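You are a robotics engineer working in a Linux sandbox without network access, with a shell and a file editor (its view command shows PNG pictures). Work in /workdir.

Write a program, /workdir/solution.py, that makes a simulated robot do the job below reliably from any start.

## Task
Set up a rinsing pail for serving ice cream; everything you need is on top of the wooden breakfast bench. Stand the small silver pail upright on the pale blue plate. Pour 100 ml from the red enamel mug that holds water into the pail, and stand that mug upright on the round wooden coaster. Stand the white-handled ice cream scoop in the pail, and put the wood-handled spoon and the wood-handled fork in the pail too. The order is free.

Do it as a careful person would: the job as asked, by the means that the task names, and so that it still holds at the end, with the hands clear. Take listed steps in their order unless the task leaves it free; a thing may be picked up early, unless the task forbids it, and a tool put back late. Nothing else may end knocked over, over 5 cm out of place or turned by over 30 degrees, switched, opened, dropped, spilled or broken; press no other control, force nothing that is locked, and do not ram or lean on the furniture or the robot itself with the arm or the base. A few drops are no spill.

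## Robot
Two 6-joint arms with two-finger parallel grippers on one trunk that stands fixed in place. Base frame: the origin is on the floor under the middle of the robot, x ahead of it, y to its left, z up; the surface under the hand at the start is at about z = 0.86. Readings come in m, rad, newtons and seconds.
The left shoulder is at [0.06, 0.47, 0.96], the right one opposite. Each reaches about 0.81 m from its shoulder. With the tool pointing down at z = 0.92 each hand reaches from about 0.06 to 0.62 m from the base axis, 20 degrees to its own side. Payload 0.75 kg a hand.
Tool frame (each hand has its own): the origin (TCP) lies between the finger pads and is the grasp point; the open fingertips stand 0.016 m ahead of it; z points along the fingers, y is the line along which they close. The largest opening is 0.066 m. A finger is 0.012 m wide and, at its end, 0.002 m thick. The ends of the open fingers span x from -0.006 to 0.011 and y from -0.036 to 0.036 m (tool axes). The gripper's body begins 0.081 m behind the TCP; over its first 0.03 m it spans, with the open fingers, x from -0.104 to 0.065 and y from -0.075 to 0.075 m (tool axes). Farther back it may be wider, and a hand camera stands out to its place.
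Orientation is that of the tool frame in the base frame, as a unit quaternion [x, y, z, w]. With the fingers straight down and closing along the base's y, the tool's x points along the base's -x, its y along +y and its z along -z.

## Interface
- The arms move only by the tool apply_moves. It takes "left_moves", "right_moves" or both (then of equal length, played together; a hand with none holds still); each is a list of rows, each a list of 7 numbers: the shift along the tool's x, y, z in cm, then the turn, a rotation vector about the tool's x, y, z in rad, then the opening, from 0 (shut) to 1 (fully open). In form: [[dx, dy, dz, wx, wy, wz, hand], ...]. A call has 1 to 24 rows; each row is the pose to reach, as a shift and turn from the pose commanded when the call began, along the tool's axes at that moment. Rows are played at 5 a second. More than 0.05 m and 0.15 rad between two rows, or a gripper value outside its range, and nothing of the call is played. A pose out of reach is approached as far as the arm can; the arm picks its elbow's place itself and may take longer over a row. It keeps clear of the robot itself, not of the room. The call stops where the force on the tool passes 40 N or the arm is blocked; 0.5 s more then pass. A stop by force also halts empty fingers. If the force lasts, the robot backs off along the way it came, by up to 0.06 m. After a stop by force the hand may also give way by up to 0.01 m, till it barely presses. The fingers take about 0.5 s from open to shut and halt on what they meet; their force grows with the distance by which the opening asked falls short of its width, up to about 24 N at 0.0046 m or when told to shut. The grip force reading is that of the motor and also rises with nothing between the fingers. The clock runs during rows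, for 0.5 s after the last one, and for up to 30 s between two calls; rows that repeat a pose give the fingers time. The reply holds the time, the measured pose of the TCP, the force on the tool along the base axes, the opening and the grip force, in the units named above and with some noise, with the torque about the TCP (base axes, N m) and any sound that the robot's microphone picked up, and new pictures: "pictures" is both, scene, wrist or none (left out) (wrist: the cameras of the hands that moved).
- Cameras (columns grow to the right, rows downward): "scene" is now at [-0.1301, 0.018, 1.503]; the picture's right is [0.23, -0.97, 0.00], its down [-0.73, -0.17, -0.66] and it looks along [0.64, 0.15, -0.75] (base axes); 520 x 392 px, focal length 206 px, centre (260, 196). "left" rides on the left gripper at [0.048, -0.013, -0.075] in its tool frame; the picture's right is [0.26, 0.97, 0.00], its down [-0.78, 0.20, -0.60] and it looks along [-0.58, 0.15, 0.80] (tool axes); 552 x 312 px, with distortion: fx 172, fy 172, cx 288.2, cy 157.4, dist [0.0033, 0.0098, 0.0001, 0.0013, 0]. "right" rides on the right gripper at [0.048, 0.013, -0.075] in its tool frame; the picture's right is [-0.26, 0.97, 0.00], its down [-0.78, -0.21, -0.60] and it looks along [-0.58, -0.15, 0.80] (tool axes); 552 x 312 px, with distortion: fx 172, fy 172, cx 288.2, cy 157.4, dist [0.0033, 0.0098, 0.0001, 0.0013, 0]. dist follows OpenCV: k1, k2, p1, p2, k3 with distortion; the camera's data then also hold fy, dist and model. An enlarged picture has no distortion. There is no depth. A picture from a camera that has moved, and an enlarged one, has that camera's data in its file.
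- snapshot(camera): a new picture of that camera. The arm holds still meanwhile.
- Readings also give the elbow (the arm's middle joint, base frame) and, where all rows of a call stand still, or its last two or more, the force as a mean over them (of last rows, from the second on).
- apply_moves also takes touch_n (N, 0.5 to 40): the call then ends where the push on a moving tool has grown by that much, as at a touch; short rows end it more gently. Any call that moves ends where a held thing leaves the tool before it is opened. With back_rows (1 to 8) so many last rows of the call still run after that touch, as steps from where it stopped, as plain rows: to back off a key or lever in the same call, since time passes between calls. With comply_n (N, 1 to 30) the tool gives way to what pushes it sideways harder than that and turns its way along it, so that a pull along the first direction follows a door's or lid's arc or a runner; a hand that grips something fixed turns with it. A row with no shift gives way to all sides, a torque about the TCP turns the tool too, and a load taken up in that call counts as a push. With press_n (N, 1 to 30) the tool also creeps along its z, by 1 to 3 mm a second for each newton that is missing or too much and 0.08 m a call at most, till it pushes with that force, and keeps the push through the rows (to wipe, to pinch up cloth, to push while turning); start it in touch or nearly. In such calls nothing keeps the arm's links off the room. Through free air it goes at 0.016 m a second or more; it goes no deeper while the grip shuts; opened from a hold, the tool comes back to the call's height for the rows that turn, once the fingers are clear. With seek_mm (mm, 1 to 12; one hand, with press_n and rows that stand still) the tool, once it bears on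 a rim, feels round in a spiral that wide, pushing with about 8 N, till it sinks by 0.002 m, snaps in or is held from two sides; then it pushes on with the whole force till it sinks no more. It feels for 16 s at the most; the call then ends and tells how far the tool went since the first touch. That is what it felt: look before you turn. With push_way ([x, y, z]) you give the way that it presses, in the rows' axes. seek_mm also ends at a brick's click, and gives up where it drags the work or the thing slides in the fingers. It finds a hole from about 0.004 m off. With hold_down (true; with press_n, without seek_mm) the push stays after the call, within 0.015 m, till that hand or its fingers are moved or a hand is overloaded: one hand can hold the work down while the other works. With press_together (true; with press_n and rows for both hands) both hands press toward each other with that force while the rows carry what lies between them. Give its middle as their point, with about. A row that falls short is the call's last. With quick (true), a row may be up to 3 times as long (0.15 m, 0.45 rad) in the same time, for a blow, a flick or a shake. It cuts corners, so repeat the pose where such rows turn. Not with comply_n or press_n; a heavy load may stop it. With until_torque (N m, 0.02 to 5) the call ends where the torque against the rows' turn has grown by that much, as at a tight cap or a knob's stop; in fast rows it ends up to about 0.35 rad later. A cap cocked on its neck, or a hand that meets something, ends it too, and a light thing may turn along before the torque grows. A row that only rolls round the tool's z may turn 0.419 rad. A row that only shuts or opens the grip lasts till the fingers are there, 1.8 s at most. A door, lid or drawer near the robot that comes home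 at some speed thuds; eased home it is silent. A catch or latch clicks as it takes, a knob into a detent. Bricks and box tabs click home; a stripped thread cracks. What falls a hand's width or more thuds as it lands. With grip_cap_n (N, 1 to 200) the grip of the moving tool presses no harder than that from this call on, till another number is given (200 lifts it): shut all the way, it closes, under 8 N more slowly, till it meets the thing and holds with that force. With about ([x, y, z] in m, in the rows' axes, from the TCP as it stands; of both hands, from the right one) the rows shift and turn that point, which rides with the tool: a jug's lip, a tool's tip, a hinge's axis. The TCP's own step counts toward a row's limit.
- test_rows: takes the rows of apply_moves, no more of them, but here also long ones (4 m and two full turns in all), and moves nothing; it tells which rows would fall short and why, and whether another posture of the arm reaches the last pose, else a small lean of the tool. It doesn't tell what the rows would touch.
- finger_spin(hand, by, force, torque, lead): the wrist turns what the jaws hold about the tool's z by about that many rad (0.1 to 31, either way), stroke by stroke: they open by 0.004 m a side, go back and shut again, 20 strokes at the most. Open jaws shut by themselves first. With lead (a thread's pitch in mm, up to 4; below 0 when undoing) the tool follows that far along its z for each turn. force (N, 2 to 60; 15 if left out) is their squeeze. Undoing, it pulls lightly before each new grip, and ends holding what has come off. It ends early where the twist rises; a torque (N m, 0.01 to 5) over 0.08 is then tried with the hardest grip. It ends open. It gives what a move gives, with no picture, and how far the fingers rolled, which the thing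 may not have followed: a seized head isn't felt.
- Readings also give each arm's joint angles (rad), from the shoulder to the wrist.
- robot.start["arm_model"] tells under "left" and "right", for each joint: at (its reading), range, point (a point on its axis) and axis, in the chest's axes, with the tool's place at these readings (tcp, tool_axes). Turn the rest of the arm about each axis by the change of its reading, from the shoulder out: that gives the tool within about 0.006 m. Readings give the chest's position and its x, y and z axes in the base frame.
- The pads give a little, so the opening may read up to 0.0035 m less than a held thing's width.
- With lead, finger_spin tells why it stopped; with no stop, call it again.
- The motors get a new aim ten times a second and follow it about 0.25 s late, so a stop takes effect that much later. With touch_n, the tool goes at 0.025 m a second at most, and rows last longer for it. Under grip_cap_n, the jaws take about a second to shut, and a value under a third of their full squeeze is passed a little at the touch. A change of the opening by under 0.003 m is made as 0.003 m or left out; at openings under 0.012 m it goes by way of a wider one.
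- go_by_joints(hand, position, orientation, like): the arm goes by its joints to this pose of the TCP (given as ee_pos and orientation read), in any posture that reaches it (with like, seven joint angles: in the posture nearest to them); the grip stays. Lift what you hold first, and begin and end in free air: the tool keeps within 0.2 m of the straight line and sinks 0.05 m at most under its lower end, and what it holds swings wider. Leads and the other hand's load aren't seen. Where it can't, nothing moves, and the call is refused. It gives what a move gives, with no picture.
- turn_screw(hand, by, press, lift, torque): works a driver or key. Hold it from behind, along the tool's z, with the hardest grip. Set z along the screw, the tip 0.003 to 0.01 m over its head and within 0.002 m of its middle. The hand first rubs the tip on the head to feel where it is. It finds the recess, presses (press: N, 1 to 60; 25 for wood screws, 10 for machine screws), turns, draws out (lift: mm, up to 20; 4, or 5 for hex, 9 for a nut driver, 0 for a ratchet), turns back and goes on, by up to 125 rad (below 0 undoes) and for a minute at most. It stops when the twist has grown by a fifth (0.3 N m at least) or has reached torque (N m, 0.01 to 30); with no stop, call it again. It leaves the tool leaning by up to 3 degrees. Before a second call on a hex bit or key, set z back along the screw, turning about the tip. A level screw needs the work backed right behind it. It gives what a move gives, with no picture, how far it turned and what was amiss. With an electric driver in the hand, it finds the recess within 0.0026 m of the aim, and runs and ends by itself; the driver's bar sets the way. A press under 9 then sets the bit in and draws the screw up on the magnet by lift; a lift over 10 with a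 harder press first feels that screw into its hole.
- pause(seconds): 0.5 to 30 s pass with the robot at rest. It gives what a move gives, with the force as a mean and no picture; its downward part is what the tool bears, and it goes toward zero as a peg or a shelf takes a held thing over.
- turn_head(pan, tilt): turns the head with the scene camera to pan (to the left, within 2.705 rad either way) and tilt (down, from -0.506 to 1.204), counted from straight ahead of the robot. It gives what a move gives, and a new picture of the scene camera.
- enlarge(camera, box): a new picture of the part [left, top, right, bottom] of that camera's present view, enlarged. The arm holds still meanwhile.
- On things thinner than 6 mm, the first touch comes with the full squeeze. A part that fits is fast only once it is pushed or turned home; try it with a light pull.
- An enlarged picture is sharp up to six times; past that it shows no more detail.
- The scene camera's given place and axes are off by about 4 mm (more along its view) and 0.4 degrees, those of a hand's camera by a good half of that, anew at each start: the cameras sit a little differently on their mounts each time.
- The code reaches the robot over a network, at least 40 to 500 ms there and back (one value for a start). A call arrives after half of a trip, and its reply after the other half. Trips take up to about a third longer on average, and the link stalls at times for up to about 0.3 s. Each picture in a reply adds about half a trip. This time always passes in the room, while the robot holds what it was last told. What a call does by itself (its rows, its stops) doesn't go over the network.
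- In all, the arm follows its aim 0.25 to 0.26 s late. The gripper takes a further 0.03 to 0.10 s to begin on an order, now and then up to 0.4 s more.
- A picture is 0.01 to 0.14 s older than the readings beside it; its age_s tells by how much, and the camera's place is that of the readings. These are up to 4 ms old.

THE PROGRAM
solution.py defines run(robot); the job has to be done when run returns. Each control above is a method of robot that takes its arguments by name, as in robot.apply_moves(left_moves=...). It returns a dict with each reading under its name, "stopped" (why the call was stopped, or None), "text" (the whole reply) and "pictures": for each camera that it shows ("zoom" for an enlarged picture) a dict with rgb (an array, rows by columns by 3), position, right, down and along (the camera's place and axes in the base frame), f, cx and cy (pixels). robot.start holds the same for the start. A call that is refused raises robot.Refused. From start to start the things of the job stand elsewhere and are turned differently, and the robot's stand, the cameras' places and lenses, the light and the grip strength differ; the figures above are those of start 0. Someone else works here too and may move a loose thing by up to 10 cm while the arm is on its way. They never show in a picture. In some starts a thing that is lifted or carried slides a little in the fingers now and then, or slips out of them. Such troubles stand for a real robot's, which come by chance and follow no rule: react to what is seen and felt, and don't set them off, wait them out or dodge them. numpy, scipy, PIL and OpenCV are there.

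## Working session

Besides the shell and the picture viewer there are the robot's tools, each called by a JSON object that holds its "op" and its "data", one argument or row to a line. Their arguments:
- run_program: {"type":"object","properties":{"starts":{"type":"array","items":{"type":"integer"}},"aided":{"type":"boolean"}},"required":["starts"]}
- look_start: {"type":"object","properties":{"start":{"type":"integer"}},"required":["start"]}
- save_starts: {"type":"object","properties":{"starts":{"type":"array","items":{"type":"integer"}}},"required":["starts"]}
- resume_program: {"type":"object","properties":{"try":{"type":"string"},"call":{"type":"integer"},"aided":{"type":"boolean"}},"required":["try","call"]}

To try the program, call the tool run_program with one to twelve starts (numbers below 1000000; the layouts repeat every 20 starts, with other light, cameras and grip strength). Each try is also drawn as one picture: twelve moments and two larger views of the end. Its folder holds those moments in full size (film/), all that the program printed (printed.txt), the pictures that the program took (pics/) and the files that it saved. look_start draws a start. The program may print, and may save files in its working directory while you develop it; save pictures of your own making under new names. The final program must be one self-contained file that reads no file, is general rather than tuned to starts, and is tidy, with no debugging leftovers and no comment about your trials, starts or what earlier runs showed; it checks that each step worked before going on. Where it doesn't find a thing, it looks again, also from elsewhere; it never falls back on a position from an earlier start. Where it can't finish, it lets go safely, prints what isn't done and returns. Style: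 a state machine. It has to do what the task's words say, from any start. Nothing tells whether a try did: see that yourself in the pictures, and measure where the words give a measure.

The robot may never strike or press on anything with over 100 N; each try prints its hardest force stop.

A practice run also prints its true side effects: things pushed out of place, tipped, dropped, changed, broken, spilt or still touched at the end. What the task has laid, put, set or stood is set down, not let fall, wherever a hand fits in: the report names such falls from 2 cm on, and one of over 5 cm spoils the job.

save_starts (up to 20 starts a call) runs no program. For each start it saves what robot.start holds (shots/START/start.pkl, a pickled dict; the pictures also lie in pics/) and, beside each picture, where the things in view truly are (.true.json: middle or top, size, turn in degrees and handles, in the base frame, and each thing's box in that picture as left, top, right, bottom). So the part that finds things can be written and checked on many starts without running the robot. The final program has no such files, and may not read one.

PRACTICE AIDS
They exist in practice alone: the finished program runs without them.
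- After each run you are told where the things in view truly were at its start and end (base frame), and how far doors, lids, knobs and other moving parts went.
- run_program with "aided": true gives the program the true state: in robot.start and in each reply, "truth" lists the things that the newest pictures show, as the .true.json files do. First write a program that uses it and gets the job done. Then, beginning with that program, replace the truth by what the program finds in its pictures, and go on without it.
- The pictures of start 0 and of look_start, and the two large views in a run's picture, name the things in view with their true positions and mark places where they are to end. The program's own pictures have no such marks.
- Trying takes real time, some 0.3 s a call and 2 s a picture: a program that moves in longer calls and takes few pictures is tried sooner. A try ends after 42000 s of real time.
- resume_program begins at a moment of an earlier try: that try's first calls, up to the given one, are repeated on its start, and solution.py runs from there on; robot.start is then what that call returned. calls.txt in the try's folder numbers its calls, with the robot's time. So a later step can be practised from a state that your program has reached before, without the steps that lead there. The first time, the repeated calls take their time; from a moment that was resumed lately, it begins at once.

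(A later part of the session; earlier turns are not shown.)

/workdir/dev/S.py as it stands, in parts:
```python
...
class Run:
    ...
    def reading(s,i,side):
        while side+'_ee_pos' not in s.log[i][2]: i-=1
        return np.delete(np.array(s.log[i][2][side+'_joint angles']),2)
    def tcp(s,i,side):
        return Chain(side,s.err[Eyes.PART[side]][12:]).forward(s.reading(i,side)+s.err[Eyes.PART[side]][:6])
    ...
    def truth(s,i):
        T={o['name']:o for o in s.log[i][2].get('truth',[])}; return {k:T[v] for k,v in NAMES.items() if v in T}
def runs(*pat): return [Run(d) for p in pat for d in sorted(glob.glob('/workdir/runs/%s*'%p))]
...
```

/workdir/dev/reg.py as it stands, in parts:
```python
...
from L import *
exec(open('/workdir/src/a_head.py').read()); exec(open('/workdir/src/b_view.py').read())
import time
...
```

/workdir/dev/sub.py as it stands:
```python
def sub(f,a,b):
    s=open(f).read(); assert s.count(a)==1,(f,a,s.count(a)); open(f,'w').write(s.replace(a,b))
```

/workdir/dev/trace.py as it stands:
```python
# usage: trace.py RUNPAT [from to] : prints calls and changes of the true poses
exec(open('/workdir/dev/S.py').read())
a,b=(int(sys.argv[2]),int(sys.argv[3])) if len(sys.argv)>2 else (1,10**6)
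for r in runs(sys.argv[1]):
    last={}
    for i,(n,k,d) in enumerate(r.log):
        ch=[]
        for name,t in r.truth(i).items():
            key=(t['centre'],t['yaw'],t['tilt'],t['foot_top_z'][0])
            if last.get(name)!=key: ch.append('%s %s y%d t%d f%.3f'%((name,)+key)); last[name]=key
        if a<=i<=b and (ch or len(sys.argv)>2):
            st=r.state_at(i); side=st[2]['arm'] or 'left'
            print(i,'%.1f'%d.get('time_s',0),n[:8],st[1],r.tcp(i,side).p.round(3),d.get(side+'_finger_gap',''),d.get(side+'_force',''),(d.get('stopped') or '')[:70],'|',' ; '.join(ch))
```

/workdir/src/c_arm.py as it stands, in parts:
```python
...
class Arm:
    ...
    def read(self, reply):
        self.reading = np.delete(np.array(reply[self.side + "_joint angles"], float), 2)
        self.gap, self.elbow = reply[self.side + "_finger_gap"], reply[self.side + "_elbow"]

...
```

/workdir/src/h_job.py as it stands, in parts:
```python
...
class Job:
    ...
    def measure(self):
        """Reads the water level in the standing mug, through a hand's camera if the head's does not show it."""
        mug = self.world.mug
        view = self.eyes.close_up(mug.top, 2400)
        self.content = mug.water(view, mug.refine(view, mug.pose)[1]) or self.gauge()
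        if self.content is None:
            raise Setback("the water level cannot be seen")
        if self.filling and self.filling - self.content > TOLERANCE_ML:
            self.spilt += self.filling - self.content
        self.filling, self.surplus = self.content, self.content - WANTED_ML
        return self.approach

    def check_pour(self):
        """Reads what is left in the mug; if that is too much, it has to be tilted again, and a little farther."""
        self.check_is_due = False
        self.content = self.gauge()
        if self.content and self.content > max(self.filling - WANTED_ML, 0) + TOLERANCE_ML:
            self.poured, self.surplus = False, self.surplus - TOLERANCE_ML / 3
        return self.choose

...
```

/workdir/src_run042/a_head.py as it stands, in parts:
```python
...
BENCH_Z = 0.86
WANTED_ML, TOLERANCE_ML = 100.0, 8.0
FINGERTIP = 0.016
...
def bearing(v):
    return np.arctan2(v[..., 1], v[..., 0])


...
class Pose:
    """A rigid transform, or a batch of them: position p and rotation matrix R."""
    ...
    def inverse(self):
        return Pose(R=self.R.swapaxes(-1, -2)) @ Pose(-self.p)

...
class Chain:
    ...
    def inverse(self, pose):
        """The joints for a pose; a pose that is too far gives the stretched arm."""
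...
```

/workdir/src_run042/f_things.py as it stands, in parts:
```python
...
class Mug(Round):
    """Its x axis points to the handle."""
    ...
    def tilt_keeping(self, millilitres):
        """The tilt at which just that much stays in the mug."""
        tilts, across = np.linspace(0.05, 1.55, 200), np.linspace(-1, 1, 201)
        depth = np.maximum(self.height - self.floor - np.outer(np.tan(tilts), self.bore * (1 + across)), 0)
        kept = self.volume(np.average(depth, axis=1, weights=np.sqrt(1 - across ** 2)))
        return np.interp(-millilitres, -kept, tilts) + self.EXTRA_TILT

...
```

{"op": "run_program", "data": {
  "starts": [2032,2029,2034,2039,2026,2021],
  "aided": true
}}

```text
start 2032: the program ran to its end; ended at 589 s after 288 calls; force stops 0; side effects: none; picture: runs/044_start2032/film.png
truly, at the start (base frame, m): ice pail middle [0.48, -0.08, 0.91], turned 90.0 degrees; dessert plate middle [0.44, 0.1, 0.866], turned 90.0 degrees; enamel camping mug middle [0.465, 0.284, 0.897], turned -167.0 degrees; birch coaster middle [0.45, 0.44, 0.864], turned 60.0 degrees; ice cream scoop middle [0.33, 0.369, 0.873], turned 100.0 degrees; wood-handled spoon middle [0.339, -0.097, 0.864], turned 128.0 degrees; wood-handled fork middle [0.377, -0.262, 0.864], turned -110.0 degrees; enamel water jug middle [0.623, -0.48, 0.945], turned -150.0 degrees; halved orange middle [0.608, 0.245, 0.892], turned -150.0 degrees; halved orange middle [0.608, 0.155, 0.892], turned 170.0 degrees; walnut middle [0.588, 0.382, 0.881], turned 130.0 degrees
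truly, at the end (base frame, m): ice pail middle [0.449, 0.101, 0.923], turned 131.0 degrees; dessert plate middle [0.44, 0.1, 0.866], turned 90.0 degrees; enamel camping mug middle [0.451, 0.46, 0.906], turned 70.0 degrees; birch coaster middle [0.449, 0.439, 0.864], turned 60.0 degrees; ice cream scoop middle [0.474, 0.121, 0.95], turned -103.0 degrees; wood-handled spoon middle [0.453, 0.094, 0.943], turned 90.0 degrees; wood-handled fork middle [0.465, 0.083, 0.942], turned -152.0 degrees
truly, parts that move: breakfast bench third top drawer slides from 0 (shut) to 710 (open) mm: 0 at the start, 0 to 0 on the way, 0 at the end; breakfast bench second top drawer slides from 0 (shut) to 710 (open) mm: 0 at the start, 0 to 0 on the way, 0 at the end
The rinsing pail is set up, with about 101 ml of water.

start 2029: the program ran to its end; ended at 474 s after 238 calls; force stops 0; side effects: none; picture: runs/044_start2029/film.png
truly, at the start (base frame, m): ice pail middle [0.38, 0.02, 0.91], turned 90.0 degrees; dessert plate middle [0.34, 0.2, 0.866], turned 90.0 degrees; enamel camping mug middle [0.35, 0.363, 0.897], turned -176.0 degrees; birch coaster middle [0.38, 0.492, 0.864], turned 90.0 degrees; ice cream scoop middle [0.277, 0.529, 0.873], turned -78.0 degrees; wood-handled spoon middle [0.243, 0.048, 0.864], turned -92.0 degrees; wood-handled fork middle [0.283, -0.111, 0.864], turned 115.0 degrees; walnut middle [0.488, 0.482, 0.881], turned 130.0 degrees; enamel water jug middle [0.523, -0.38, 0.945], turned -150.0 degrees; halved orange middle [0.508, 0.345, 0.892], turned -150.0 degrees; walnut middle [0.518, 0.466, 0.881], turned -20.0 degrees; walnut middle [0.516, 0.501, 0.881], turned 80.0 degrees; batter jug middle [0.533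, -0.618, 0.92], turned -110.0 degrees; walnut middle [0.549, 0.483, 0.881], turned -170.0 degrees; halved orange middle [0.508, 0.255, 0.892], turned 170.0 degrees; walnut middle [0.548, 0.518, 0.881], turned -70.0 degrees
truly, at the end (base frame, m): ice pail middle [0.33, 0.199, 0.923], turned 67.0 degrees; dessert plate middle [0.34, 0.2, 0.866], turned 90.0 degrees; enamel camping mug middle [0.371, 0.504, 0.906], turned 121.0 degrees; birch coaster middle [0.38, 0.492, 0.864], turned 90.0 degrees; ice cream scoop middle [0.352, 0.222, 0.95], turned -97.0 degrees; wood-handled spoon middle [0.319, 0.18, 0.943], turned 23.0 degrees; wood-handled fork middle [0.336, 0.176, 0.942], turned -153.0 degrees
truly, parts that move: breakfast bench third top drawer slides from 0 (shut) to 710 (open) mm: 0 at the start, 0 to 0 on the way, 0 at the end; waffle iron lid turns from 0 (shut) to 100 (open) degrees: -0 at the start, -0 to -0 on the way, -0 at the end; coffee mill crank turns from 0 (shut) to 360 (open) degrees: 0 at the start, 0 to 0 on the way, 0 at the end
The rinsing pail is set up, with about 100 ml of water.

start 2034: the program ran to its end; ended at 625 s after 326 calls; force stops 0; side effects: none; picture: runs/044_start2034/film.png
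truly, at the start (base frame, m): ice pail middle [0.38, -0.08, 0.91], turned 90.0 degrees; dessert plate middle [0.34, 0.1, 0.866], turned 90.0 degrees; enamel camping mug middle [0.38, 0.298, 0.897], turned 90.0 degrees; birch coaster middle [0.38, 0.392, 0.864], turned 90.0 degrees; ice cream scoop middle [0.264, 0.35, 0.873], turned -111.0 degrees; wood-handled spoon middle [0.34, -0.236, 0.864], turned 67.0 degrees; wood-handled fork middle [0.286, -0.145, 0.864], turned 90.0 degrees; enamel water jug middle [0.523, -0.48, 0.945], turned -150.0 degrees; halved orange middle [0.508, 0.155, 0.892], turned 170.0 degrees; halved orange middle [0.508, 0.245, 0.892], turned -150.0 degrees; ground coffee jar middle [0.52, -0.28, 0.903], turned -90.0 degrees; small cutting board middle [0.55, 0.2, 0.867], turned 90.0 degrees; walnut middle [0.488, 0.382, 0.881], turned 130.0 degrees; batter jug middle [0.533, -0.718, 0.92], turned -110.0 degrees; stoneware mug middle [0.511, -0.025, 0.905], turned -120.0 degrees; walnut middle [0.518, 0.366, 0.881], turned -20.0 degrees
truly, at the end (base frame, m): ice pail middle [0.339, 0.105, 0.923], turned 97.0 degrees; dessert plate middle [0.34, 0.1, 0.866], turned 90.0 degrees; enamel camping mug middle [0.365, 0.38, 0.906], turned -136.0 degrees; birch coaster middle [0.38, 0.392, 0.864], turned 90.0 degrees; ice cream scoop middle [0.31, 0.098, 0.949], turned 46.0 degrees; wood-handled spoon middle [0.364, 0.106, 0.943], turned 161.0 degrees; wood-handled fork middle [0.357, 0.122, 0.945], turned 150.0 degrees
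truly, parts that move: coffee mill crank turns from 0 (shut) to 360 (open) degrees: 0 at the start, 0 to 0 on the way, 0 at the end; coffee brewer switch turns from 0 (shut) to 50 (open) degrees: -0 at the start, -0 to -0 on the way, -0 at the end; waffle iron switch turns from 0 (shut) to 50 (open) degrees: -0 at the start, -0 to -0 on the way, -0 at the end; breakfast bench third top drawer slides from 0 (shut) to 710 (open) mm: 0 at the start, 0 to 0 on the way, 0 at the end
Setback in take: stopped in row 5 (left hand): the held thing left the tool; the commanded pose is now the measured one
Setback in take: stopped in row 5 (left hand): the held thing left the tool; the commanded pose is now the measured one
The rinsing pail is set up, with about 99 ml of water.

start 2039: the program ran to its end; ended at 516 s after 284 calls; force stops 0; side effects: none; picture: runs/044_start2039/film.png
truly, at the start (base frame, m): ice pail middle [0.43, -0.08, 0.91], turned 90.0 degrees; dessert plate middle [0.39, 0.1, 0.866], turned 90.0 degrees; enamel camping mug middle [0.422, 0.308, 0.897], turned 157.0 degrees; birch coaster middle [0.418, 0.443, 0.864], turned -169.0 degrees; ice cream scoop middle [0.303, 0.315, 0.873], turned -93.0 degrees; wood-handled spoon middle [0.262, -0.032, 0.864], turned -178.0 degrees; wood-handled fork middle [0.336, -0.145, 0.864], turned 90.0 degrees; enamel water jug middle [0.573, -0.48, 0.945], turned -150.0 degrees; halved orange middle [0.558, 0.245, 0.892], turned -150.0 degrees; halved orange middle [0.558, 0.155, 0.892], turned 170.0 degrees; ground coffee jar middle [0.57, -0.28, 0.903], turned -90.0 degrees; walnut middle [0.538, 0.382, 0.881], turned 130.0 degrees; walnut middle [0.568, 0.366, 0.881], turned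 -20.0 degrees; batter jug middle [0.583, -0.718, 0.92], turned -110.0 degrees
truly, at the end (base frame, m): ice pail middle [0.392, 0.099, 0.923], turned 115.0 degrees; dessert plate middle [0.39, 0.1, 0.866], turned 90.0 degrees; enamel camping mug middle [0.405, 0.455, 0.906], turned 133.0 degrees; birch coaster middle [0.418, 0.442, 0.864], turned -168.0 degrees; ice cream scoop middle [0.42, 0.119, 0.951], turned -97.0 degrees; wood-handled spoon middle [0.373, 0.096, 0.936], turned -14.0 degrees; wood-handled fork middle [0.401, 0.077, 0.944], turned 41.0 degrees
truly, parts that move: breakfast bench third top drawer slides from 0 (shut) to 710 (open) mm: 0 at the start, 0 to 0 on the way, 0 at the end; coffee mill crank turns from 0 (shut) to 360 (open) degrees: 0 at the start, 0 to 0 on the way, 0 at the end; breakfast bench second top drawer slides from 0 (shut) to 710 (open) mm: 0 at the start, 0 to 0 on the way, 0 at the end
The rinsing pail is set up, with about 102 ml of water.

start 2026: the program ran to its end; ended at 439 s after 243 calls; force stops 0; side effects: none; picture: runs/044_start2026/film.png
truly, at the start (base frame, m): ice pail middle [0.38, -0.03, 0.91], turned 90.0 degrees; dessert plate middle [0.34, 0.15, 0.866], turned 90.0 degrees; enamel camping mug middle [0.38, 0.348, 0.897], turned 90.0 degrees; birch coaster middle [0.366, 0.56, 0.864], turned 135.0 degrees; ice cream scoop middle [0.226, 0.415, 0.873], turned 77.0 degrees; wood-handled spoon middle [0.244, -0.21, 0.864], turned -71.0 degrees; wood-handled fork middle [0.286, -0.095, 0.864], turned 90.0 degrees; enamel water jug middle [0.523, -0.43, 0.945], turned -150.0 degrees; halved orange middle [0.508, 0.295, 0.892], turned -150.0 degrees; halved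 orange middle [0.508, 0.205, 0.892], turned 170.0 degrees; walnut middle [0.488, 0.432, 0.881], turned 130.0 degrees; walnut middle [0.518, 0.416, 0.881], turned -20.0 degrees; batter jug middle [0.533, -0.668, 0.92], turned -110.0 degrees; walnut middle [0.516, 0.451, 0.881], turned 80.0 degrees; small cutting board middle [0.55, 0.25, 0.867], turned 90.0 degrees; walnut middle [0.549, 0.433, 0.881], turned -170.0 degrees
truly, at the end (base frame, m): ice pail middle [0.334, 0.145, 0.923], turned 66.0 degrees; dessert plate middle [0.34, 0.15, 0.866], turned 90.0 degrees; enamel camping mug middle [0.366, 0.576, 0.906], turned 70.0 degrees; birch coaster middle [0.366, 0.56, 0.864], turned 135.0 degrees; ice cream scoop middle [0.349, 0.162, 0.948], turned -98.0 degrees; wood-handled spoon middle [0.326, 0.127, 0.947], turned 82.0 degrees; wood-handled fork middle [0.335, 0.122, 0.944], turned 15.0 degrees
truly, parts that move: coffee brewer switch turns from 0 (shut) to 50 (open) degrees: -0 at the start, -0 to -0 on the way, -0 at the end; breakfast bench third top drawer slides from 0 (shut) to 710 (open) mm: 0 at the start, 0 to 0 on the way, 0 at the end; coffee mill crank turns from 0 (shut) to 360 (open) degrees: 0 at the start, 0 to 0 on the way, 0 at the end; waffle iron switch turns from 0 (shut) to 50 (open) degrees: -0 at the start, -0 to -0 on the way, -0 at the end
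The rinsing pail is set up, with about 100 ml of water.

start 2021: the program ran to its end; ended at 520 s after 234 calls; force stops 0; side effects: none; picture: runs/044_start2021/film.png
truly, at the start (base frame, m): ice pail middle [0.43, -0.03, 0.91], turned 90.0 degrees; dessert plate middle [0.39, 0.15, 0.866], turned 90.0 degrees; enamel camping mug middle [0.432, 0.324, 0.897], turned 81.0 degrees; birch coaster middle [0.406, 0.467, 0.864], turned 92.0 degrees; ice cream scoop middle [0.277, 0.41, 0.873], turned 85.0 degrees; wood-handled spoon middle [0.305, -0.223, 0.864], turned -106.0 degrees; wood-handled fork middle [0.336, -0.095, 0.864], turned 90.0 degrees; enamel water jug middle [0.573, -0.43, 0.945], turned -150.0 degrees; halved orange middle [0.558, 0.205, 0.892], turned 170.0 degrees; halved orange middle [0.558, 0.295, 0.892], turned -150.0 degrees; batter jug middle [0.583, -0.668, 0.92], turned -110.0 degrees; stoneware mug middle [0.561, 0.025, 0.905], turned -120.0 degrees; small cutting board middle [0.6, 0.25, 0.867], turned 90.0 degrees; ground coffee jar middle [0.57, -0.23, 0.903], turned -90.0 degrees
truly, at the end (base frame, m): ice pail middle [0.39, 0.148, 0.923], turned 120.0 degrees; dessert plate middle [0.39, 0.15, 0.866], turned 90.0 degrees; enamel camping mug middle [0.385, 0.459, 0.906], turned -164.0 degrees; birch coaster middle [0.406, 0.467, 0.864], turned 92.0 degrees; ice cream scoop middle [0.401, 0.163, 0.948], turned -108.0 degrees; wood-handled spoon middle [0.372, 0.135, 0.94], turned -154.0 degrees; wood-handled fork middle [0.383, 0.122, 0.947], turned 30.0 degrees
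truly, parts that move: breakfast bench third top drawer slides from 0 (shut) to 710 (open) mm: 0 at the start, 0 to 0 on the way, 0 at the end; coffee mill crank turns from 0 (shut) to 360 (open) degrees: 0 at the start, 0 to 0 on the way, 0 at the end
The rinsing pail is set up, with about 99 ml of water.
```

```bash
cd /workdir && export OMP_NUM_THREADS=1 OPENBLAS_NUM_THREADS=1; head -3 dev/chk.py | cut -c1-200; python3 dev/chk.py 044 | cut -c1-220 | head -70; python3 dev/path.py 044; python3 dev/trace.py 044_start2032 | grep -E "pail \[" | cut -c1-200 | head -12
```

```text
# usage: chk.py RUNS : summary of each try and a sheet with the last view of pail and mug
exec(open('/workdir/dev/S.py').read())
ims=[]
044_start2021 fill 142 tilt 70.5 gauge [42] goalmoves 0 F25 pai:l1.8 mug:l1.5 sco:l2.2 for:r3.5 spo:r4.3
044_start2026 fill 134 tilt 73.1 gauge [35] goalmoves 0 F27 pai:l1.8 mug:l1.5 sco:l2.2 for:r3.0 spo:r4.3
044_start2029 fill 135 tilt 72.6 gauge [36] goalmoves 0 F24 pai:l1.8 mug:l1.6 sco:l2.0 for:r3.0 spo:l3.2
044_start2032 fill 147 tilt 69.6 gauge [56, 47] goalmoves 0 F29 pai:l2.4 mug:l1.5 mug:l1.4 sco:l2.3 for:r2.3 spo:r4.0
044_start2034 fill 132 tilt 73.7 gauge [33] goalmoves 0 F27 pai:r1.8 mug:l1.4 sco:l4.2 scoR:l4.2 scoR:l4.2 sco:l3.0 for:r4.0 spo:r4.8
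044_start2039 fill 135 tilt 73.9 gauge [46, 33] goalmoves 0 F28 pai:r1.9 mug:l1.4 mug:l1.4 sco:l2.6 for:r2.7 spo:l4.6
60 127.3 apply_mo take [ 0.516 -0.018  0.941] 0.0124 [-9.0, 9.0, 1.4]  | pail [0.48, -0.078, 0.911] y90 t1 f0.860
61 128.9 apply_mo take [ 0.515 -0.019  0.942] 0.0099 [-9.5, 9.1, 1.4]  | pail [0.48, -0.078, 0.911] y89 t1 f0.860
62 130.7 apply_mo take [ 0.517 -0.015  0.966] 0.0071 [7.9, -9.1, -8.0]  | pail [0.495, -0.083, 0.931] y100 t8 f0.870
63 132.3 apply_mo bear [ 0.518 -0.013  0.983] 0.0071 [-1.0, 0.8, -11.3]  | pail [0.495, -0.081, 0.95] y100 t7 f0.889
64 136.2 apply_mo bear [0.44  0.171 0.985] 0.0071 [10.9, -13.5, -3.2]  | pail [0.451, 0.102, 0.952] y129 t8 f0.890
65 137.6 apply_mo bear [0.44  0.169 0.987] 0.0071 [-2.6, 5.3, -9.5]  | pail [0.451, 0.101, 0.954] y129 t8 f0.891
67 140.1 apply_mo set_down [0.44  0.169 0.969] 0.0071 [1.6, -2.7, 4.4]  | pail [0.451, 0.101, 0.936] y129 t8 f0.874
68 141.5 apply_mo set_down [0.441 0.169 0.966] 0.0071 [1.9, -1.1, 4.5]  | pail [0.451, 0.101, 0.932] y130 t8 f0.870
69 142.9 apply_mo set_down [0.441 0.169 0.963] 0.0071 [2.4, -1.5, 6.0]  | pail [0.451, 0.1, 0.93] y130 t8 f0.868
70 144.3 apply_mo set_down [0.441 0.169 0.963] 0.0071 [2.1, -1.9, 7.2]  | pail [0.452, 0.1, 0.93] y130 t8 f0.868
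71 145.9 apply_mo set_down [0.442 0.169 0.963] 0.0071 [1.4, -1.6, 9.5]  | pail [0.452, 0.099, 0.93] y129 t8 f0.868
72 146.9 apply_mo set_down [0.441 0.17  0.962] 0.0071 [-3.8, 8.9, -1.6]  | pail [0.452, 0.101, 0.93] y130 t8 f0.868
```

```bash
cd /workdir && export OMP_NUM_THREADS=1 OPENBLAS_NUM_THREADS=1; cat > dev/tl.py <<'EOF'
exec(open('/workdir/dev/S.py').read())
m=Mug()
for r in runs(*sys.argv[1:]):
    G=[n[3] for n in r.notes if n[1]=='result' and n[2]=='gauge']; k=0
    for j,_,d in r.states('pour'):
        i=j+1
        while i<len(r.log) and not(r.log[i][0]=='pause'): i+=1
        if r.log[i][1]['seconds']!=2: continue
        r.err=d['errors']; P=r.tcp(i,d['arm'])@Pose(*d['hold']); t=r.truth(i).get('mug',{}); h=Pose(*d['hold']).inverse()
        t0=r.truth(j+1).get('mug',{}); P0=r.tcp(j+1,d['arm'])@Pose(*d['hold'])
        g=G[k] if k<len(G) and G[k] else np.nan; k+=1
        print(r.name,'fill %.0f plan %.1f est %.1f true %s | upright est %.1f true %s | poured %.0f | side %.0f gap %.4f q'%(d['filling'],np.degrees(m.tilt_keeping(d['filling']-100)),np.degrees(np.arccos(P.R[2,2])),t.get('tilt'),np.degrees(np.arccos(P0.R[2,2])),t0.get('tilt'),d['filling']-g,np.degrees(bearing(h.p)),r.log[i][2]['left_finger_gap']),r.reading(i,'left').round(2))
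EOF
python3 dev/tl.py 035 037 038 044
```

```text
035_start2006 fill 148 plan 69.1 est 68.3 true 65 | upright est 0.8 true 4 | poured 89 | side 70 gap 0.0039 q [ 0.44  0.22  1.73  1.13  1.52 -0.34]
035_start2006 fill 148 plan 69.1 est 69.4 true 69 | upright est 0.7 true 1 | poured 103 | side 89 gap 0.0051 q [ 1.35  0.19  1.8  -1.27  1.47  0.47]
035_start2010 fill 135 plan 73.4 est 73.3 true 72 | upright est 0.8 true 1 | poured 100 | side 70 gap 0.0051 q [ 0.56 -0.17  2.28  1.71  0.76 -0.54]
035_start2016 fill 149 plan 68.6 est 68.3 true 68 | upright est 0.5 true 0 | poured 96 | side -69 gap 0.0053 q [ 0.37  0.11  1.89  1.38  1.14 -0.36]
037_start1106 fill 147 plan 69.1 est 68.6 true 69 | upright est 0.6 true 1 | poured 101 | side -59 gap 0.0032 q [ 1.36  0.18  1.8  -1.26  1.48  0.44]
037_start1121 fill 129 plan 75.5 est 75.0 true 74 | upright est 1.0 true 1 | poured 98 | side 87 gap 0.0036 q [ 0.34  0.27  1.74  1.31  1.46 -0.37]
037_start1137 fill 141 plan 71.3 est 70.8 true 71 | upright est 0.1 true 0 | poured 99 | side 91 gap 0.0032 q [ 0.26  0.02  2.03  1.37  1.19 -0.5 ]
037_start2006 fill 148 plan 69.1 est 68.6 true 68 | upright est 0.7 true 1 | poured 100 | side -60 gap 0.0035 q [ 1.35  0.18  1.79 -1.26  1.46  0.44]
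037_start2010 fill 201 plan 54.6 est 54.0 true 53 | upright est 0.5 true 7 | poured 99 | side -59 gap 0.0035 q [ 0.51  0.18  1.63  0.93  1.47 -0.25]
038_start1103 fill 150 plan 68.3 est 67.5 true 67 | upright est 0.8 true 1 | poured 101 | side 58 gap 0.0032 q [ 0.43  0.44  1.38  1.2   1.54 -0.29]
038_start1124 fill 109 plan 85.1 est 85.1 true 84 | upright est 1.1 true 1 | poured nan | side 90 gap 0.0039 q [ 0.22 -0.16  2.46  1.9   1.16 -0.75]
038_start2010 fill 121 plan 78.9 est 78.3 true 78 | upright est 0.3 true 0 | poured 102 | side -60 gap 0.0051 q [ 0.38  0.29  1.76  1.29  1.63 -0.52]
044_start2021 fill 142 plan 71.1 est 70.5 true 70 | upright est 0.2 true 0 | poured 99 | side 92 gap 0.0032 q [ 0.36  0.26  1.7   1.23  1.42 -0.39]
044_start2026 fill 134 plan 73.7 est 73.1 true 73 | upright est 0.8 true 1 | poured 100 | side -60 gap 0.0035 q [ 1.37  0.2   1.83 -1.33  1.49  0.52]
044_start2029 fill 135 plan 73.3 est 72.7 true 73 | upright est 0.7 true 1 | poured 100 | side -93 gap 0.0032 q [ 1.32  0.02  2.05 -1.28  1.45  0.57]
044_start2032 fill 147 plan 69.2 est 68.8 true 66 | upright est 0.4 true 3 | poured 92 | side 88 gap 0.0040 q [ 1.07  0.39  1.46 -1.14  1.27  0.22]
044_start2032 fill 147 plan 69.2 est 69.5 true 67 | upright est 0.9 true 1 | poured 101 | side -62 gap 0.0037 q [ 1.07  0.4   1.47 -1.16  1.28  0.24]
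044_start2034 fill 132 plan 74.4 est 73.7 true 74 | upright est 0.9 true 1 | poured 99 | side 60 gap 0.0031 q [ 0.47  0.32  1.66  1.28  1.51 -0.41]
044_start2039 fill 135 plan 73.5 est 72.8 true 69 | upright est 0.5 true 3 | poured 89 | side 60 gap 0.0040 q [ 0.44  0.33  1.64  1.33  1.34 -0.36]
044_start2039 fill 135 plan 73.5 est 73.9 true 74 | upright est 1.4 true 1 | poured 102 | side 90 gap 0.0048 q [ 1.24  0.4   1.54 -1.35  1.46  0.31]
```

```bash
cd /workdir && cat > /tmp/e6.py <<'EOF'
exec(open('dev/sub.py').read())
sub('src/a_head.py','WANTED_ML, TOLERANCE_ML = 100.0, 8.0','WANTED_ML, TOLERANCE_ML, GAUGE_ERROR_ML = 100.0, 10.0, 6.0')
f='src/h_job.py'
sub(f,'self.filling - self.content > TOLERANCE_ML:','self.filling - self.content > GAUGE_ERROR_ML:')
sub(f,'max(self.filling - WANTED_ML, 0) + TOLERANCE_ML:','max(self.filling - WANTED_ML, 0) + GAUGE_ERROR_ML:')
sub(f,'self.surplus - TOLERANCE_ML / 3','self.surplus - GAUGE_ERROR_ML / 3')
EOF
python3 /tmp/e6.py; dev/mk.sh src/*.py exp/final_run.py && awk 'length>120' solution.py; grep -n "_ML" solution.py; rm -rf src_run045; cp -r src src_run045; cp solution.py src_run045/solution.txt
```

```text
19:WANTED_ML, TOLERANCE_ML, GAUGE_ERROR_ML = 100.0, 10.0, 6.0
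1363:        if self.filling and self.filling - self.content > GAUGE_ERROR_ML:
1365:        self.filling, self.surplus = self.content, self.content - WANTED_ML
1372:        if self.content and self.content > max(self.filling - WANTED_ML, 0) + GAUGE_ERROR_ML:
1373:            self.poured, self.surplus = False, self.surplus - GAUGE_ERROR_ML / 3
1487:        elif abs(self.filling - self.content - WANTED_ML) > TOLERANCE_ML:
1488:            undone.append("about %.0f ml have left the mug, not %.0f" % (self.filling - self.content, WANTED_ML))
```

{"op": "run_program", "data": {
  "starts": [2040,2041,2042,2043,2044,2045,2046,2047,2048,2049]
}}

```text
start 2040: the program ran to its end; ended at 460 s after 229 calls; force stops 0; side effects: none; picture: runs/045_start2040/film.png
truly, at the start (base frame, m): ice pail middle [0.43, -0.03, 0.91], turned 90.0 degrees; dessert plate middle [0.39, 0.15, 0.866], turned 90.0 degrees; enamel camping mug middle [0.422, 0.351, 0.897], turned 81.0 degrees; birch coaster middle [0.424, 0.48, 0.864], turned 97.0 degrees; ice cream scoop middle [0.29, 0.451, 0.873], turned -113.0 degrees; wood-handled spoon middle [0.294, -0.073, 0.864], turned 62.0 degrees; wood-handled fork middle [0.33, -0.209, 0.864], turned 77.0 degrees; enamel water jug middle [0.573, -0.43, 0.945], turned -150.0 degrees; halved orange middle [0.558, 0.205, 0.892], turned 170.0 degrees; halved orange middle [0.558, 0.295, 0.892], turned -150.0 degrees; batter jug middle [0.583, -0.668, 0.92], turned -110.0 degrees; stoneware mug middle [0.561, 0.025, 0.905], turned -120.0 degrees; walnut middle [0.538, 0.432, 0.881], turned 130.0 degrees; small cutting board middle [0.6, 0.25, 0.867], turned 90.0 degrees; ground coffee jar middle [0.57, -0.23, 0.903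], turned -90.0 degrees; walnut middle [0.568, 0.416, 0.881], turned -20.0 degrees
truly, at the end (base frame, m): ice pail middle [0.39, 0.147, 0.923], turned 78.0 degrees; dessert plate middle [0.39, 0.15, 0.866], turned 90.0 degrees; enamel camping mug middle [0.403, 0.479, 0.906], turned -180.0 degrees; birch coaster middle [0.424, 0.48, 0.864], turned 97.0 degrees; ice cream scoop middle [0.414, 0.166, 0.951], turned -100.0 degrees; wood-handled spoon middle [0.372, 0.133, 0.938], turned 27.0 degrees; wood-handled fork middle [0.39, 0.125, 0.946], turned 15.0 degrees
truly, parts that move: breakfast bench third top drawer slides from 0 (shut) to 710 (open) mm: 0 at the start, 0 to 0 on the way, 0 at the end; coffee mill crank turns from 0 (shut) to 360 (open) degrees: 0 at the start, 0 to 0 on the way, 0 at the end
The rinsing pail is set up, with about 101 ml of water.

start 2041: the program ran to its end; ended at 482 s after 257 calls; force stops 0; side effects: none; picture: runs/045_start2041/film.png
truly, at the start (base frame, m): ice pail middle [0.43, -0.03, 0.91], turned 90.0 degrees; dessert plate middle [0.39, 0.15, 0.866], turned 90.0 degrees; enamel camping mug middle [0.432, 0.324, 0.897], turned 81.0 degrees; birch coaster middle [0.406, 0.467, 0.864], turned 92.0 degrees; ice cream scoop middle [0.277, 0.41, 0.873], turned 85.0 degrees; wood-handled spoon middle [0.305, -0.223, 0.864], turned -106.0 degrees; wood-handled fork middle [0.336, -0.095, 0.864], turned 90.0 degrees; enamel water jug middle [0.573, -0.43, 0.945], turned -150.0 degrees; halved orange middle [0.558, 0.295, 0.892], turned -150.0 degrees; halved orange middle [0.558, 0.205, 0.892], turned 170.0 degrees; walnut middle [0.538, 0.432, 0.881], turned 130.0 degrees;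 walnut middle [0.568, 0.416, 0.881], turned -20.0 degrees; batter jug middle [0.583, -0.668, 0.92], turned -110.0 degrees; small cutting board middle [0.6, 0.25, 0.867], turned 90.0 degrees; walnut middle [0.566, 0.451, 0.881], turned 80.0 degrees; walnut middle [0.599, 0.433, 0.881], turned -170.0 degrees
truly, at the end (base frame, m): ice pail middle [0.391, 0.149, 0.923], turned 120.0 degrees; dessert plate middle [0.39, 0.15, 0.866], turned 90.0 degrees; enamel camping mug middle [0.384, 0.46, 0.906], turned -164.0 degrees; birch coaster middle [0.406, 0.467, 0.864], turned 92.0 degrees; ice cream scoop middle [0.395, 0.167, 0.948], turned -93.0 degrees; wood-handled spoon middle [0.386, 0.138, 0.942], turned 71.0 degrees; wood-handled fork middle [0.38, 0.123, 0.948], turned 34.0 degrees
truly, parts that move: breakfast bench third top drawer slides from 0 (shut) to 710 (open) mm: 0 at the start, 0 to 0 on the way, 0 at the end; coffee mill crank turns from 0 (shut) to 360 (open) degrees: 0 at the start, 0 to 0 on the way, 0 at the end; coffee brewer switch turns from 0 (shut) to 50 (open) degrees: -0 at the start, -0 to -0 on the way, -0 at the end
Setback in approach: the spoon has been moved
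The rinsing pail is set up, with about 96 ml of water.

start 2042: the program ran to its end; ended at 466 s after 241 calls; force stops 0; side effects: none; picture: runs/045_start2042/film.png
truly, at the start (base frame, m): ice pail middle [0.43, 0.02, 0.91], turned 90.0 degrees; dessert plate middle [0.39, 0.2, 0.866], turned 90.0 degrees; enamel camping mug middle [0.4, 0.394, 0.897], turned 102.0 degrees; birch coaster middle [0.368, 0.621, 0.864], turned 27.0 degrees; ice cream scoop middle [0.271, 0.45, 0.873], turned 95.0 degrees; wood-handled spoon middle [0.322, -0.143, 0.864], turned 83.0 degrees; wood-handled fork middle [0.336, -0.045, 0.864], turned 90.0 degrees; enamel water jug middle [0.573, -0.38, 0.945], turned -150.0 degrees; batter jug middle [0.583, -0.618, 0.92], turned -110.0 degrees; halved orange middle [0.558, 0.345, 0.892], turned -150.0 degrees; halved orange middle [0.558, 0.255, 0.892], turned 170.0 degrees; walnut middle [0.538, 0.482, 0.881], turned 130.0 degrees
truly, at the end (base frame, m): ice pail middle [0.384, 0.193, 0.923], turned 68.0 degrees; dessert plate middle [0.39, 0.2, 0.866], turned 90.0 degrees; enamel camping mug middle [0.363, 0.636, 0.906], turned 105.0 degrees; birch coaster middle [0.368, 0.621, 0.864], turned 27.0 degrees; ice cream scoop middle [0.403, 0.214, 0.948], turned -99.0 degrees; wood-handled spoon middle [0.377, 0.183, 0.936], turned -176.0 degrees; wood-handled fork middle [0.389, 0.171, 0.944], turned 26.0 degrees
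truly, parts that move: breakfast bench third top drawer slides from 0 (shut) to 710 (open) mm: 0 at the start, 0 to 0 on the way, 0 at the end; coffee mill crank turns from 0 (shut) to 360 (open) degrees: 0 at the start, 0 to 0 on the way, 0 at the end; waffle iron lid turns from 0 (shut) to 100 (open) degrees: -0 at the start, -0 to -0 on the way, -0 at the end
The rinsing pail is set up, with about 99 ml of water.

start 2043: the program ran to its end; ended at 514 s after 241 calls; force stops 0; side effects: none; picture: runs/045_start2043/film.png
truly, at the start (base frame, m): ice pail middle [0.43, -0.08, 0.91], turned 90.0 degrees; dessert plate middle [0.39, 0.1, 0.866], turned 90.0 degrees; enamel camping mug middle [0.43, 0.298, 0.897], turned 90.0 degrees; birch coaster middle [0.434, 0.498, 0.864], turned -70.0 degrees; ice cream scoop middle [0.298, 0.314, 0.873], turned 108.0 degrees; wood-handled spoon middle [0.301, -0.308, 0.864], turned 154.0 degrees; wood-handled fork middle [0.336, -0.145, 0.864], turned 90.0 degrees; halved orange middle [0.558, 0.245, 0.892], turned -150.0 degrees; halved orange middle [0.558, 0.155, 0.892], turned 170.0 degrees; stoneware mug middle [0.561, -0.025, 0.905], turned -120.0 degrees; coffee bean jar middle [0.57, -0.15, 0.903], turned -90.0 degrees; walnut middle [0.538, 0.382, 0.881], turned 130.0 degrees; walnut middle [0.568, 0.366, 0.881], turned -20.0 degrees; small cutting board middle [0.6, 0.2, 0.867], turned 90.0 degrees; walnut middle [0.566, 0.401, 0.881], turned 80.0 degrees; ground coffee jar middle [0.57, -0.28, 0.903], turned -90.0 degrees
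truly, at the end (base frame, m): ice pail middle [0.393, 0.099, 0.923], turned 123.0 degrees; dessert plate middle [0.39, 0.1, 0.866], turned 90.0 degrees; enamel camping mug middle [0.434, 0.515, 0.906], turned 90.0 degrees; birch coaster middle [0.434, 0.498, 0.864], turned -70.0 degrees; ice cream scoop middle [0.422, 0.118, 0.951], turned -106.0 degrees; wood-handled spoon middle [0.384, 0.091, 0.935], turned 161.0 degrees; wood-handled fork middle [0.405, 0.081, 0.943], turned 50.0 degrees
truly, parts that move: waffle iron switch turns from 0 (shut) to 50 (open) degrees: -0 at the start, -0 to -0 on the way, -0 at the end; breakfast bench third top drawer slides from 0 (shut) to 710 (open) mm: 0 at the start, 0 to 0 on the way, 0 at the end; coffee mill crank turns from 0 (shut) to 360 (open) degrees: 0 at the start, 0 to 0 on the way, 0 at the end
The rinsing pail is set up, with about 102 ml of water.

start 2044: the program ran to its end; ended at 445 s after 235 calls; force stops 0; side effects: none; picture: runs/045_start2044/film.png
truly, at the start (base frame, m): ice pail middle [0.38, 0.02, 0.91], turned 90.0 degrees; dessert plate middle [0.34, 0.2, 0.866], turned 90.0 degrees; enamel camping mug middle [0.368, 0.408, 0.897], turned -64.0 degrees; birch coaster middle [0.361, 0.622, 0.864], turned 75.0 degrees; ice cream scoop middle [0.255, 0.466, 0.873], turned -86.0 degrees; wood-handled spoon middle [0.218, 0.002, 0.864], turned 2.0 degrees; wood-handled fork middle [0.271, -0.147, 0.864], turned -82.0 degrees; enamel water jug middle [0.523, -0.38, 0.945], turned -150.0 degrees; batter jug middle [0.533, -0.618, 0.92], turned -110.0 degrees; halved orange middle [0.508, 0.345, 0.892], turned -150.0 degrees; halved orange middle [0.508,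 0.255, 0.892], turned 170.0 degrees; walnut middle [0.488, 0.482, 0.881], turned 130.0 degrees; small cutting board middle [0.55, 0.3, 0.867], turned 90.0 degrees; walnut middle [0.518, 0.466, 0.881], turned -20.0 degrees; stoneware mug middle [0.511, 0.075, 0.905], turned -120.0 degrees; walnut middle [0.516, 0.501, 0.881], turned 80.0 degrees
truly, at the end (base frame, m): ice pail middle [0.341, 0.2, 0.923], turned 120.0 degrees; dessert plate middle [0.34, 0.2, 0.866], turned 90.0 degrees; enamel camping mug middle [0.365, 0.607, 0.906], turned -74.0 degrees; birch coaster middle [0.361, 0.622, 0.864], turned 75.0 degrees; ice cream scoop middle [0.364, 0.216, 0.947], turned -118.0 degrees; wood-handled spoon middle [0.323, 0.179, 0.939], turned 42.0 degrees; wood-handled fork middle [0.343, 0.178, 0.942], turned -169.0 degrees
truly, parts that move: waffle iron switch turns from 0 (shut) to 50 (open) degrees: -0 at the start, -0 to -0 on the way, -0 at the end; breakfast bench third top drawer slides from 0 (shut) to 710 (open) mm: 0 at the start, 0 to 0 on the way, 0 at the end
The rinsing pail is set up, with about 98 ml of water.

start 2045: the program ran to its end; ended at 457 s after 240 calls; force stops 0; side effects: none; picture: runs/045_start2045/film.png
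truly, at the start (base frame, m): ice pail middle [0.43, -0.03, 0.91], turned 90.0 degrees; dessert plate middle [0.39, 0.15, 0.866], turned 90.0 degrees; enamel camping mug middle [0.446, 0.354, 0.897], turned 88.0 degrees; birch coaster middle [0.42, 0.568, 0.864], turned -40.0 degrees; ice cream scoop middle [0.287, 0.386, 0.873], turned 88.0 degrees; wood-handled spoon middle [0.287, -0.254, 0.864], turned 45.0 degrees; wood-handled fork middle [0.345, -0.147, 0.864], turned -86.0 degrees; enamel water jug middle [0.573, -0.43, 0.945], turned -150.0 degrees; halved orange middle [0.558, 0.205, 0.892], turned 170.0 degrees; halved orange middle [0.558, 0.295, 0.892], turned -150.0 degrees; stoneware mug middle [0.561, 0.025, 0.905], turned -120.0 degrees; batter jug middle [0.583, -0.668, 0.92], turned -110.0 degrees; small cutting board middle [0.6, 0.25, 0.867], turned 90.0 degrees; walnut middle [0.538, 0.432, 0.881], turned 130.0 degrees; ground coffee jar middle [0.57, -0.23, 0.903], turned -90.0 degrees; halved orange middle [0.643, 0.205, 0.892], turned 90.0 degrees
truly, at the end (base frame, m): ice pail middle [0.393, 0.148, 0.923], turned 119.0 degrees; dessert plate middle [0.39, 0.15, 0.866], turned 90.0 degrees; enamel camping mug middle [0.401, 0.564, 0.906], turned -164.0 degrees; birch coaster middle [0.42, 0.568, 0.864], turned -40.0 degrees; ice cream scoop middle [0.401, 0.164, 0.948], turned -103.0 degrees; wood-handled spoon middle [0.379, 0.137, 0.938], turned -169.0 degrees; wood-handled fork middle [0.385, 0.116, 0.947], turned -153.0 degrees
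truly, parts that move: breakfast bench second top drawer slides from 0 (shut) to 710 (open) mm: 0 at the start, 0 to 0 on the way, 0 at the end; breakfast bench third top drawer slides from 0 (shut) to 710 (open) mm: 0 at the start, 0 to 0 on the way, 0 at the end; coffee brewer switch turns from 0 (shut) to 50 (open) degrees: -0 at the start, -0 to -0 on the way, -0 at the end
The rinsing pail is set up, with about 97 ml of water.

start 2046: the program ran to its end; ended at 429 s after 240 calls; force stops 0; side effects: none; picture: runs/045_start2046/film.png
truly, at the start (base frame, m): ice pail middle [0.38, -0.03, 0.91], turned 90.0 degrees; dessert plate middle [0.34, 0.15, 0.866], turned 90.0 degrees; enamel camping mug middle [0.38, 0.348, 0.897], turned 90.0 degrees; birch coaster middle [0.366, 0.56, 0.864], turned 135.0 degrees; ice cream scoop middle [0.226, 0.415, 0.873], turned 77.0 degrees; wood-handled spoon middle [0.244, -0.21, 0.864], turned -71.0 degrees; wood-handled fork middle [0.286, -0.095, 0.864], turned 90.0 degrees; enamel water jug middle [0.523, -0.43, 0.945], turned -150.0 degrees; halved orange middle [0.508, 0.295, 0.892], turned -150.0 degrees; halved orange middle [0.508, 0.205, 0.892], turned 170.0 degrees; walnut middle [0.488, 0.432, 0.881], turned 130.0 degrees; walnut middle [0.518, 0.416, 0.881], turned -20.0 degrees; small cutting board middle [0.55, 0.25, 0.867], turned 90.0 degrees; batter jug middle [0.533, -0.668, 0.92], turned -110.0 degrees; walnut middle [0.516, 0.451, 0.881], turned 80.0 degrees; halved orange middle [0.593, 0.295, 0.892], turned 130.0 degrees
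truly, at the end (base frame, m): ice pail middle [0.328, 0.142, 0.923], turned 66.0 degrees; dessert plate middle [0.34, 0.15, 0.866], turned 90.0 degrees; enamel camping mug middle [0.37, 0.579, 0.906], turned 69.0 degrees; birch coaster middle [0.366, 0.56, 0.864], turned 135.0 degrees; ice cream scoop middle [0.34, 0.159, 0.948], turned -103.0 degrees; wood-handled spoon middle [0.312, 0.128, 0.938], turned -170.0 degrees; wood-handled fork middle [0.325, 0.117, 0.945], turned 18.0 degrees
truly, parts that move: coffee mill crank turns from 0 (shut) to 360 (open) degrees: 0 at the start, 0 to 0 on the way, 0 at the end; breakfast bench third top drawer slides from 0 (shut) to 710 (open) mm: 0 at the start, 0 to 0 on the way, 0 at the end
The rinsing pail is set up, with about 100 ml of water.

start 2047: the program ran to its end; ended at 727 s after 378 calls; force stops 0; side effects: none; picture: runs/045_start2047/film.png
truly, at the start (base frame, m): ice pail middle [0.38, -0.03, 0.91], turned 90.0 degrees; dessert plate middle [0.34, 0.15, 0.866], turned 90.0 degrees; enamel camping mug middle [0.379, 0.352, 0.897], turned -65.0 degrees; birch coaster middle [0.315, 0.54, 0.864], turned 115.0 degrees; ice cream scoop middle [0.26, 0.36, 0.873], turned 90.0 degrees; wood-handled spoon middle [0.236, -0.215, 0.864], turned -139.0 degrees; wood-handled fork middle [0.286, -0.095, 0.864], turned 90.0 degrees; enamel water jug middle [0.523, -0.43, 0.945], turned -150.0 degrees; halved orange middle [0.508, 0.205, 0.892], turned 170.0 degrees; halved orange middle [0.508, 0.295, 0.892], turned -150.0 degrees; batter jug middle [0.533, -0.668, 0.92], turned -110.0 degrees; small cutting board middle [0.55, 0.25, 0.867], turned 90.0 degrees; walnut middle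 [0.488, 0.432, 0.881], turned 130.0 degrees; stoneware mug middle [0.511, 0.025, 0.905], turned -120.0 degrees; walnut middle [0.518, 0.416, 0.881], turned -20.0 degrees; ground coffee jar middle [0.52, -0.23, 0.903], turned -90.0 degrees
truly, at the end (base frame, m): ice pail middle [0.334, 0.144, 0.923], turned 67.0 degrees; dessert plate middle [0.34, 0.15, 0.866], turned 90.0 degrees; enamel camping mug middle [0.317, 0.526, 0.906], turned -75.0 degrees; birch coaster middle [0.315, 0.54, 0.864], turned 115.0 degrees; ice cream scoop middle [0.354, 0.165, 0.949], turned -96.0 degrees; wood-handled spoon middle [0.351, 0.142, 0.948], turned 89.0 degrees; wood-handled fork middle [0.342, 0.124, 0.944], turned 25.0 degrees
truly, parts that move: coffee brewer switch turns from 0 (shut) to 50 (open) degrees: -0 at the start, -0 to -0 on the way, -0 at the end; breakfast bench third top drawer slides from 0 (shut) to 710 (open) mm: 0 at the start, 0 to 0 on the way, 0 at the end; coffee mill crank turns from 0 (shut) to 360 (open) degrees: 0 at the start, 0 to 0 on the way, 0 at the end; waffle iron switch turns from 0 (shut) to 50 (open) degrees: -0 at the start, -0 to -0 on the way, -0 at the end
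Setback in approach: the mug has been moved
Setback in carry: stopped in row 7 (right hand): the held thing left the tool; the commanded pose is now the measured one
Setback in carry: stopped in row 8 (left hand): the held thing left the tool; the commanded pose is now the measured one
The rinsing pail is set up, with about 105 ml of water.

start 2048: the program ran to its end; ended at 726 s after 560 calls; force stops 0; side effects: none; picture: runs/045_start2048/film.png
truly, at the start (base frame, m): ice pail middle [0.48, 0.02, 0.91], turned 90.0 degrees; dessert plate middle [0.44, 0.2, 0.866], turned 90.0 degrees; enamel camping mug middle [0.48, 0.398, 0.897], turned 90.0 degrees; birch coaster middle [0.396, 0.575, 0.864], turned 107.0 degrees; ice cream scoop middle [0.36, 0.41, 0.873], turned 90.0 degrees; wood-handled spoon middle [0.343, -0.149, 0.864], turned 122.0 degrees; wood-handled fork middle [0.386, -0.045, 0.864], turned 90.0 degrees; enamel water jug middle [0.623, -0.38, 0.945], turned -150.0 degrees; batter jug middle [0.633, -0.618, 0.92], turned -110.0 degrees
truly, at the end (base frame, m): ice pail middle [0.48, 0.02, 0.91], turned 90.0 degrees; dessert plate middle [0.44, 0.2, 0.866], turned 90.0 degrees; enamel camping mug middle [0.387, 0.59, 0.906], turned 121.0 degrees; birch coaster middle [0.402, 0.578, 0.864], turned 107.0 degrees; ice cream scoop middle [0.36, 0.41, 0.873], turned 90.0 degrees; wood-handled spoon middle [0.343, -0.149, 0.864], turned 122.0 degrees; wood-handled fork middle [0.386, -0.045, 0.864], turned 90.0 degrees
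Setback in approach: the pail has been moved
Setback in approach: the pail has been moved
Setback in take: the fingers have missed the pail
Setback in approach: the pail has been moved
Setback in take: the fingers have missed the pail
Setback in take: the fingers have missed the pail
Setback in take: the fingers have missed the pail
Not done: the pail is not on the plate; the scoop is not in the pail; the fork is not in the pail; the spoon is not in the pail; the pail cannot be seen; the water is not poured in full.

start 2049: the program ran to its end; ended at 554 s after 266 calls; force stops 0; side effects: none; picture: runs/045_start2049/film.png
truly, at the start (base frame, m): ice pail middle [0.38, 0.02, 0.91], turned 90.0 degrees; dessert plate middle [0.34, 0.2, 0.866], turned 90.0 degrees; enamel camping mug middle [0.35, 0.363, 0.897], turned -176.0 degrees; birch coaster middle [0.38, 0.492, 0.864], turned 90.0 degrees; ice cream scoop middle [0.277, 0.529, 0.873], turned -78.0 degrees; wood-handled spoon middle [0.243, 0.048, 0.864], turned -92.0 degrees; wood-handled fork middle [0.283, -0.111, 0.864], turned 115.0 degrees; enamel water jug middle [0.523, -0.38, 0.945], turned -150.0 degrees; halved orange middle [0.508, 0.345, 0.892], turned -150.0 degrees; halved orange middle [0.508, 0.255, 0.892], turned 170.0 degrees; batter jug middle [0.533, -0.618, 0.92], turned -110.0 degrees; walnut middle [0.488, 0.482, 0.881], turned 130.0 degrees; walnut middle [0.518, 0.466, 0.881], turned -20.0 degrees; walnut middle [0.516, 0.501, 0.881], turned 80.0 degrees; small cutting board middle [0.55, 0.3, 0.867], turned 90.0 degrees; walnut middle [0.549, 0.483, 0.881], turned -170.0 degrees
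truly, at the end (base frame, m): ice pail middle [0.327, 0.201, 0.923], turned 65.0 degrees; dessert plate middle [0.34, 0.2, 0.866], turned 90.0 degrees; enamel camping mug middle [0.366, 0.506, 0.906], turned 120.0 degrees; birch coaster middle [0.38, 0.492, 0.864], turned 90.0 degrees; ice cream scoop middle [0.348, 0.219, 0.948], turned -105.0 degrees; wood-handled spoon middle [0.307, 0.184, 0.942], turned 22.0 degrees; wood-handled fork middle [0.33, 0.178, 0.943], turned 25.0 degrees
truly, parts that move: breakfast bench third top drawer slides from 0 (shut) to 710 (open) mm: 0 at the start, 0 to 0 on the way, 0 at the end; waffle iron lid turns from 0 (shut) to 100 (open) degrees: -0 at the start, -0 to -0 on the way, -0 at the end; coffee mill crank turns from 0 (shut) to 360 (open) degrees: 0 at the start, 0 to 0 on the way, 0 at the end
Setback in take: stopped in row 5 (right hand): the held thing left the tool; the commanded pose is now the measured one
The rinsing pail is set up, with about 99 ml of water.
```

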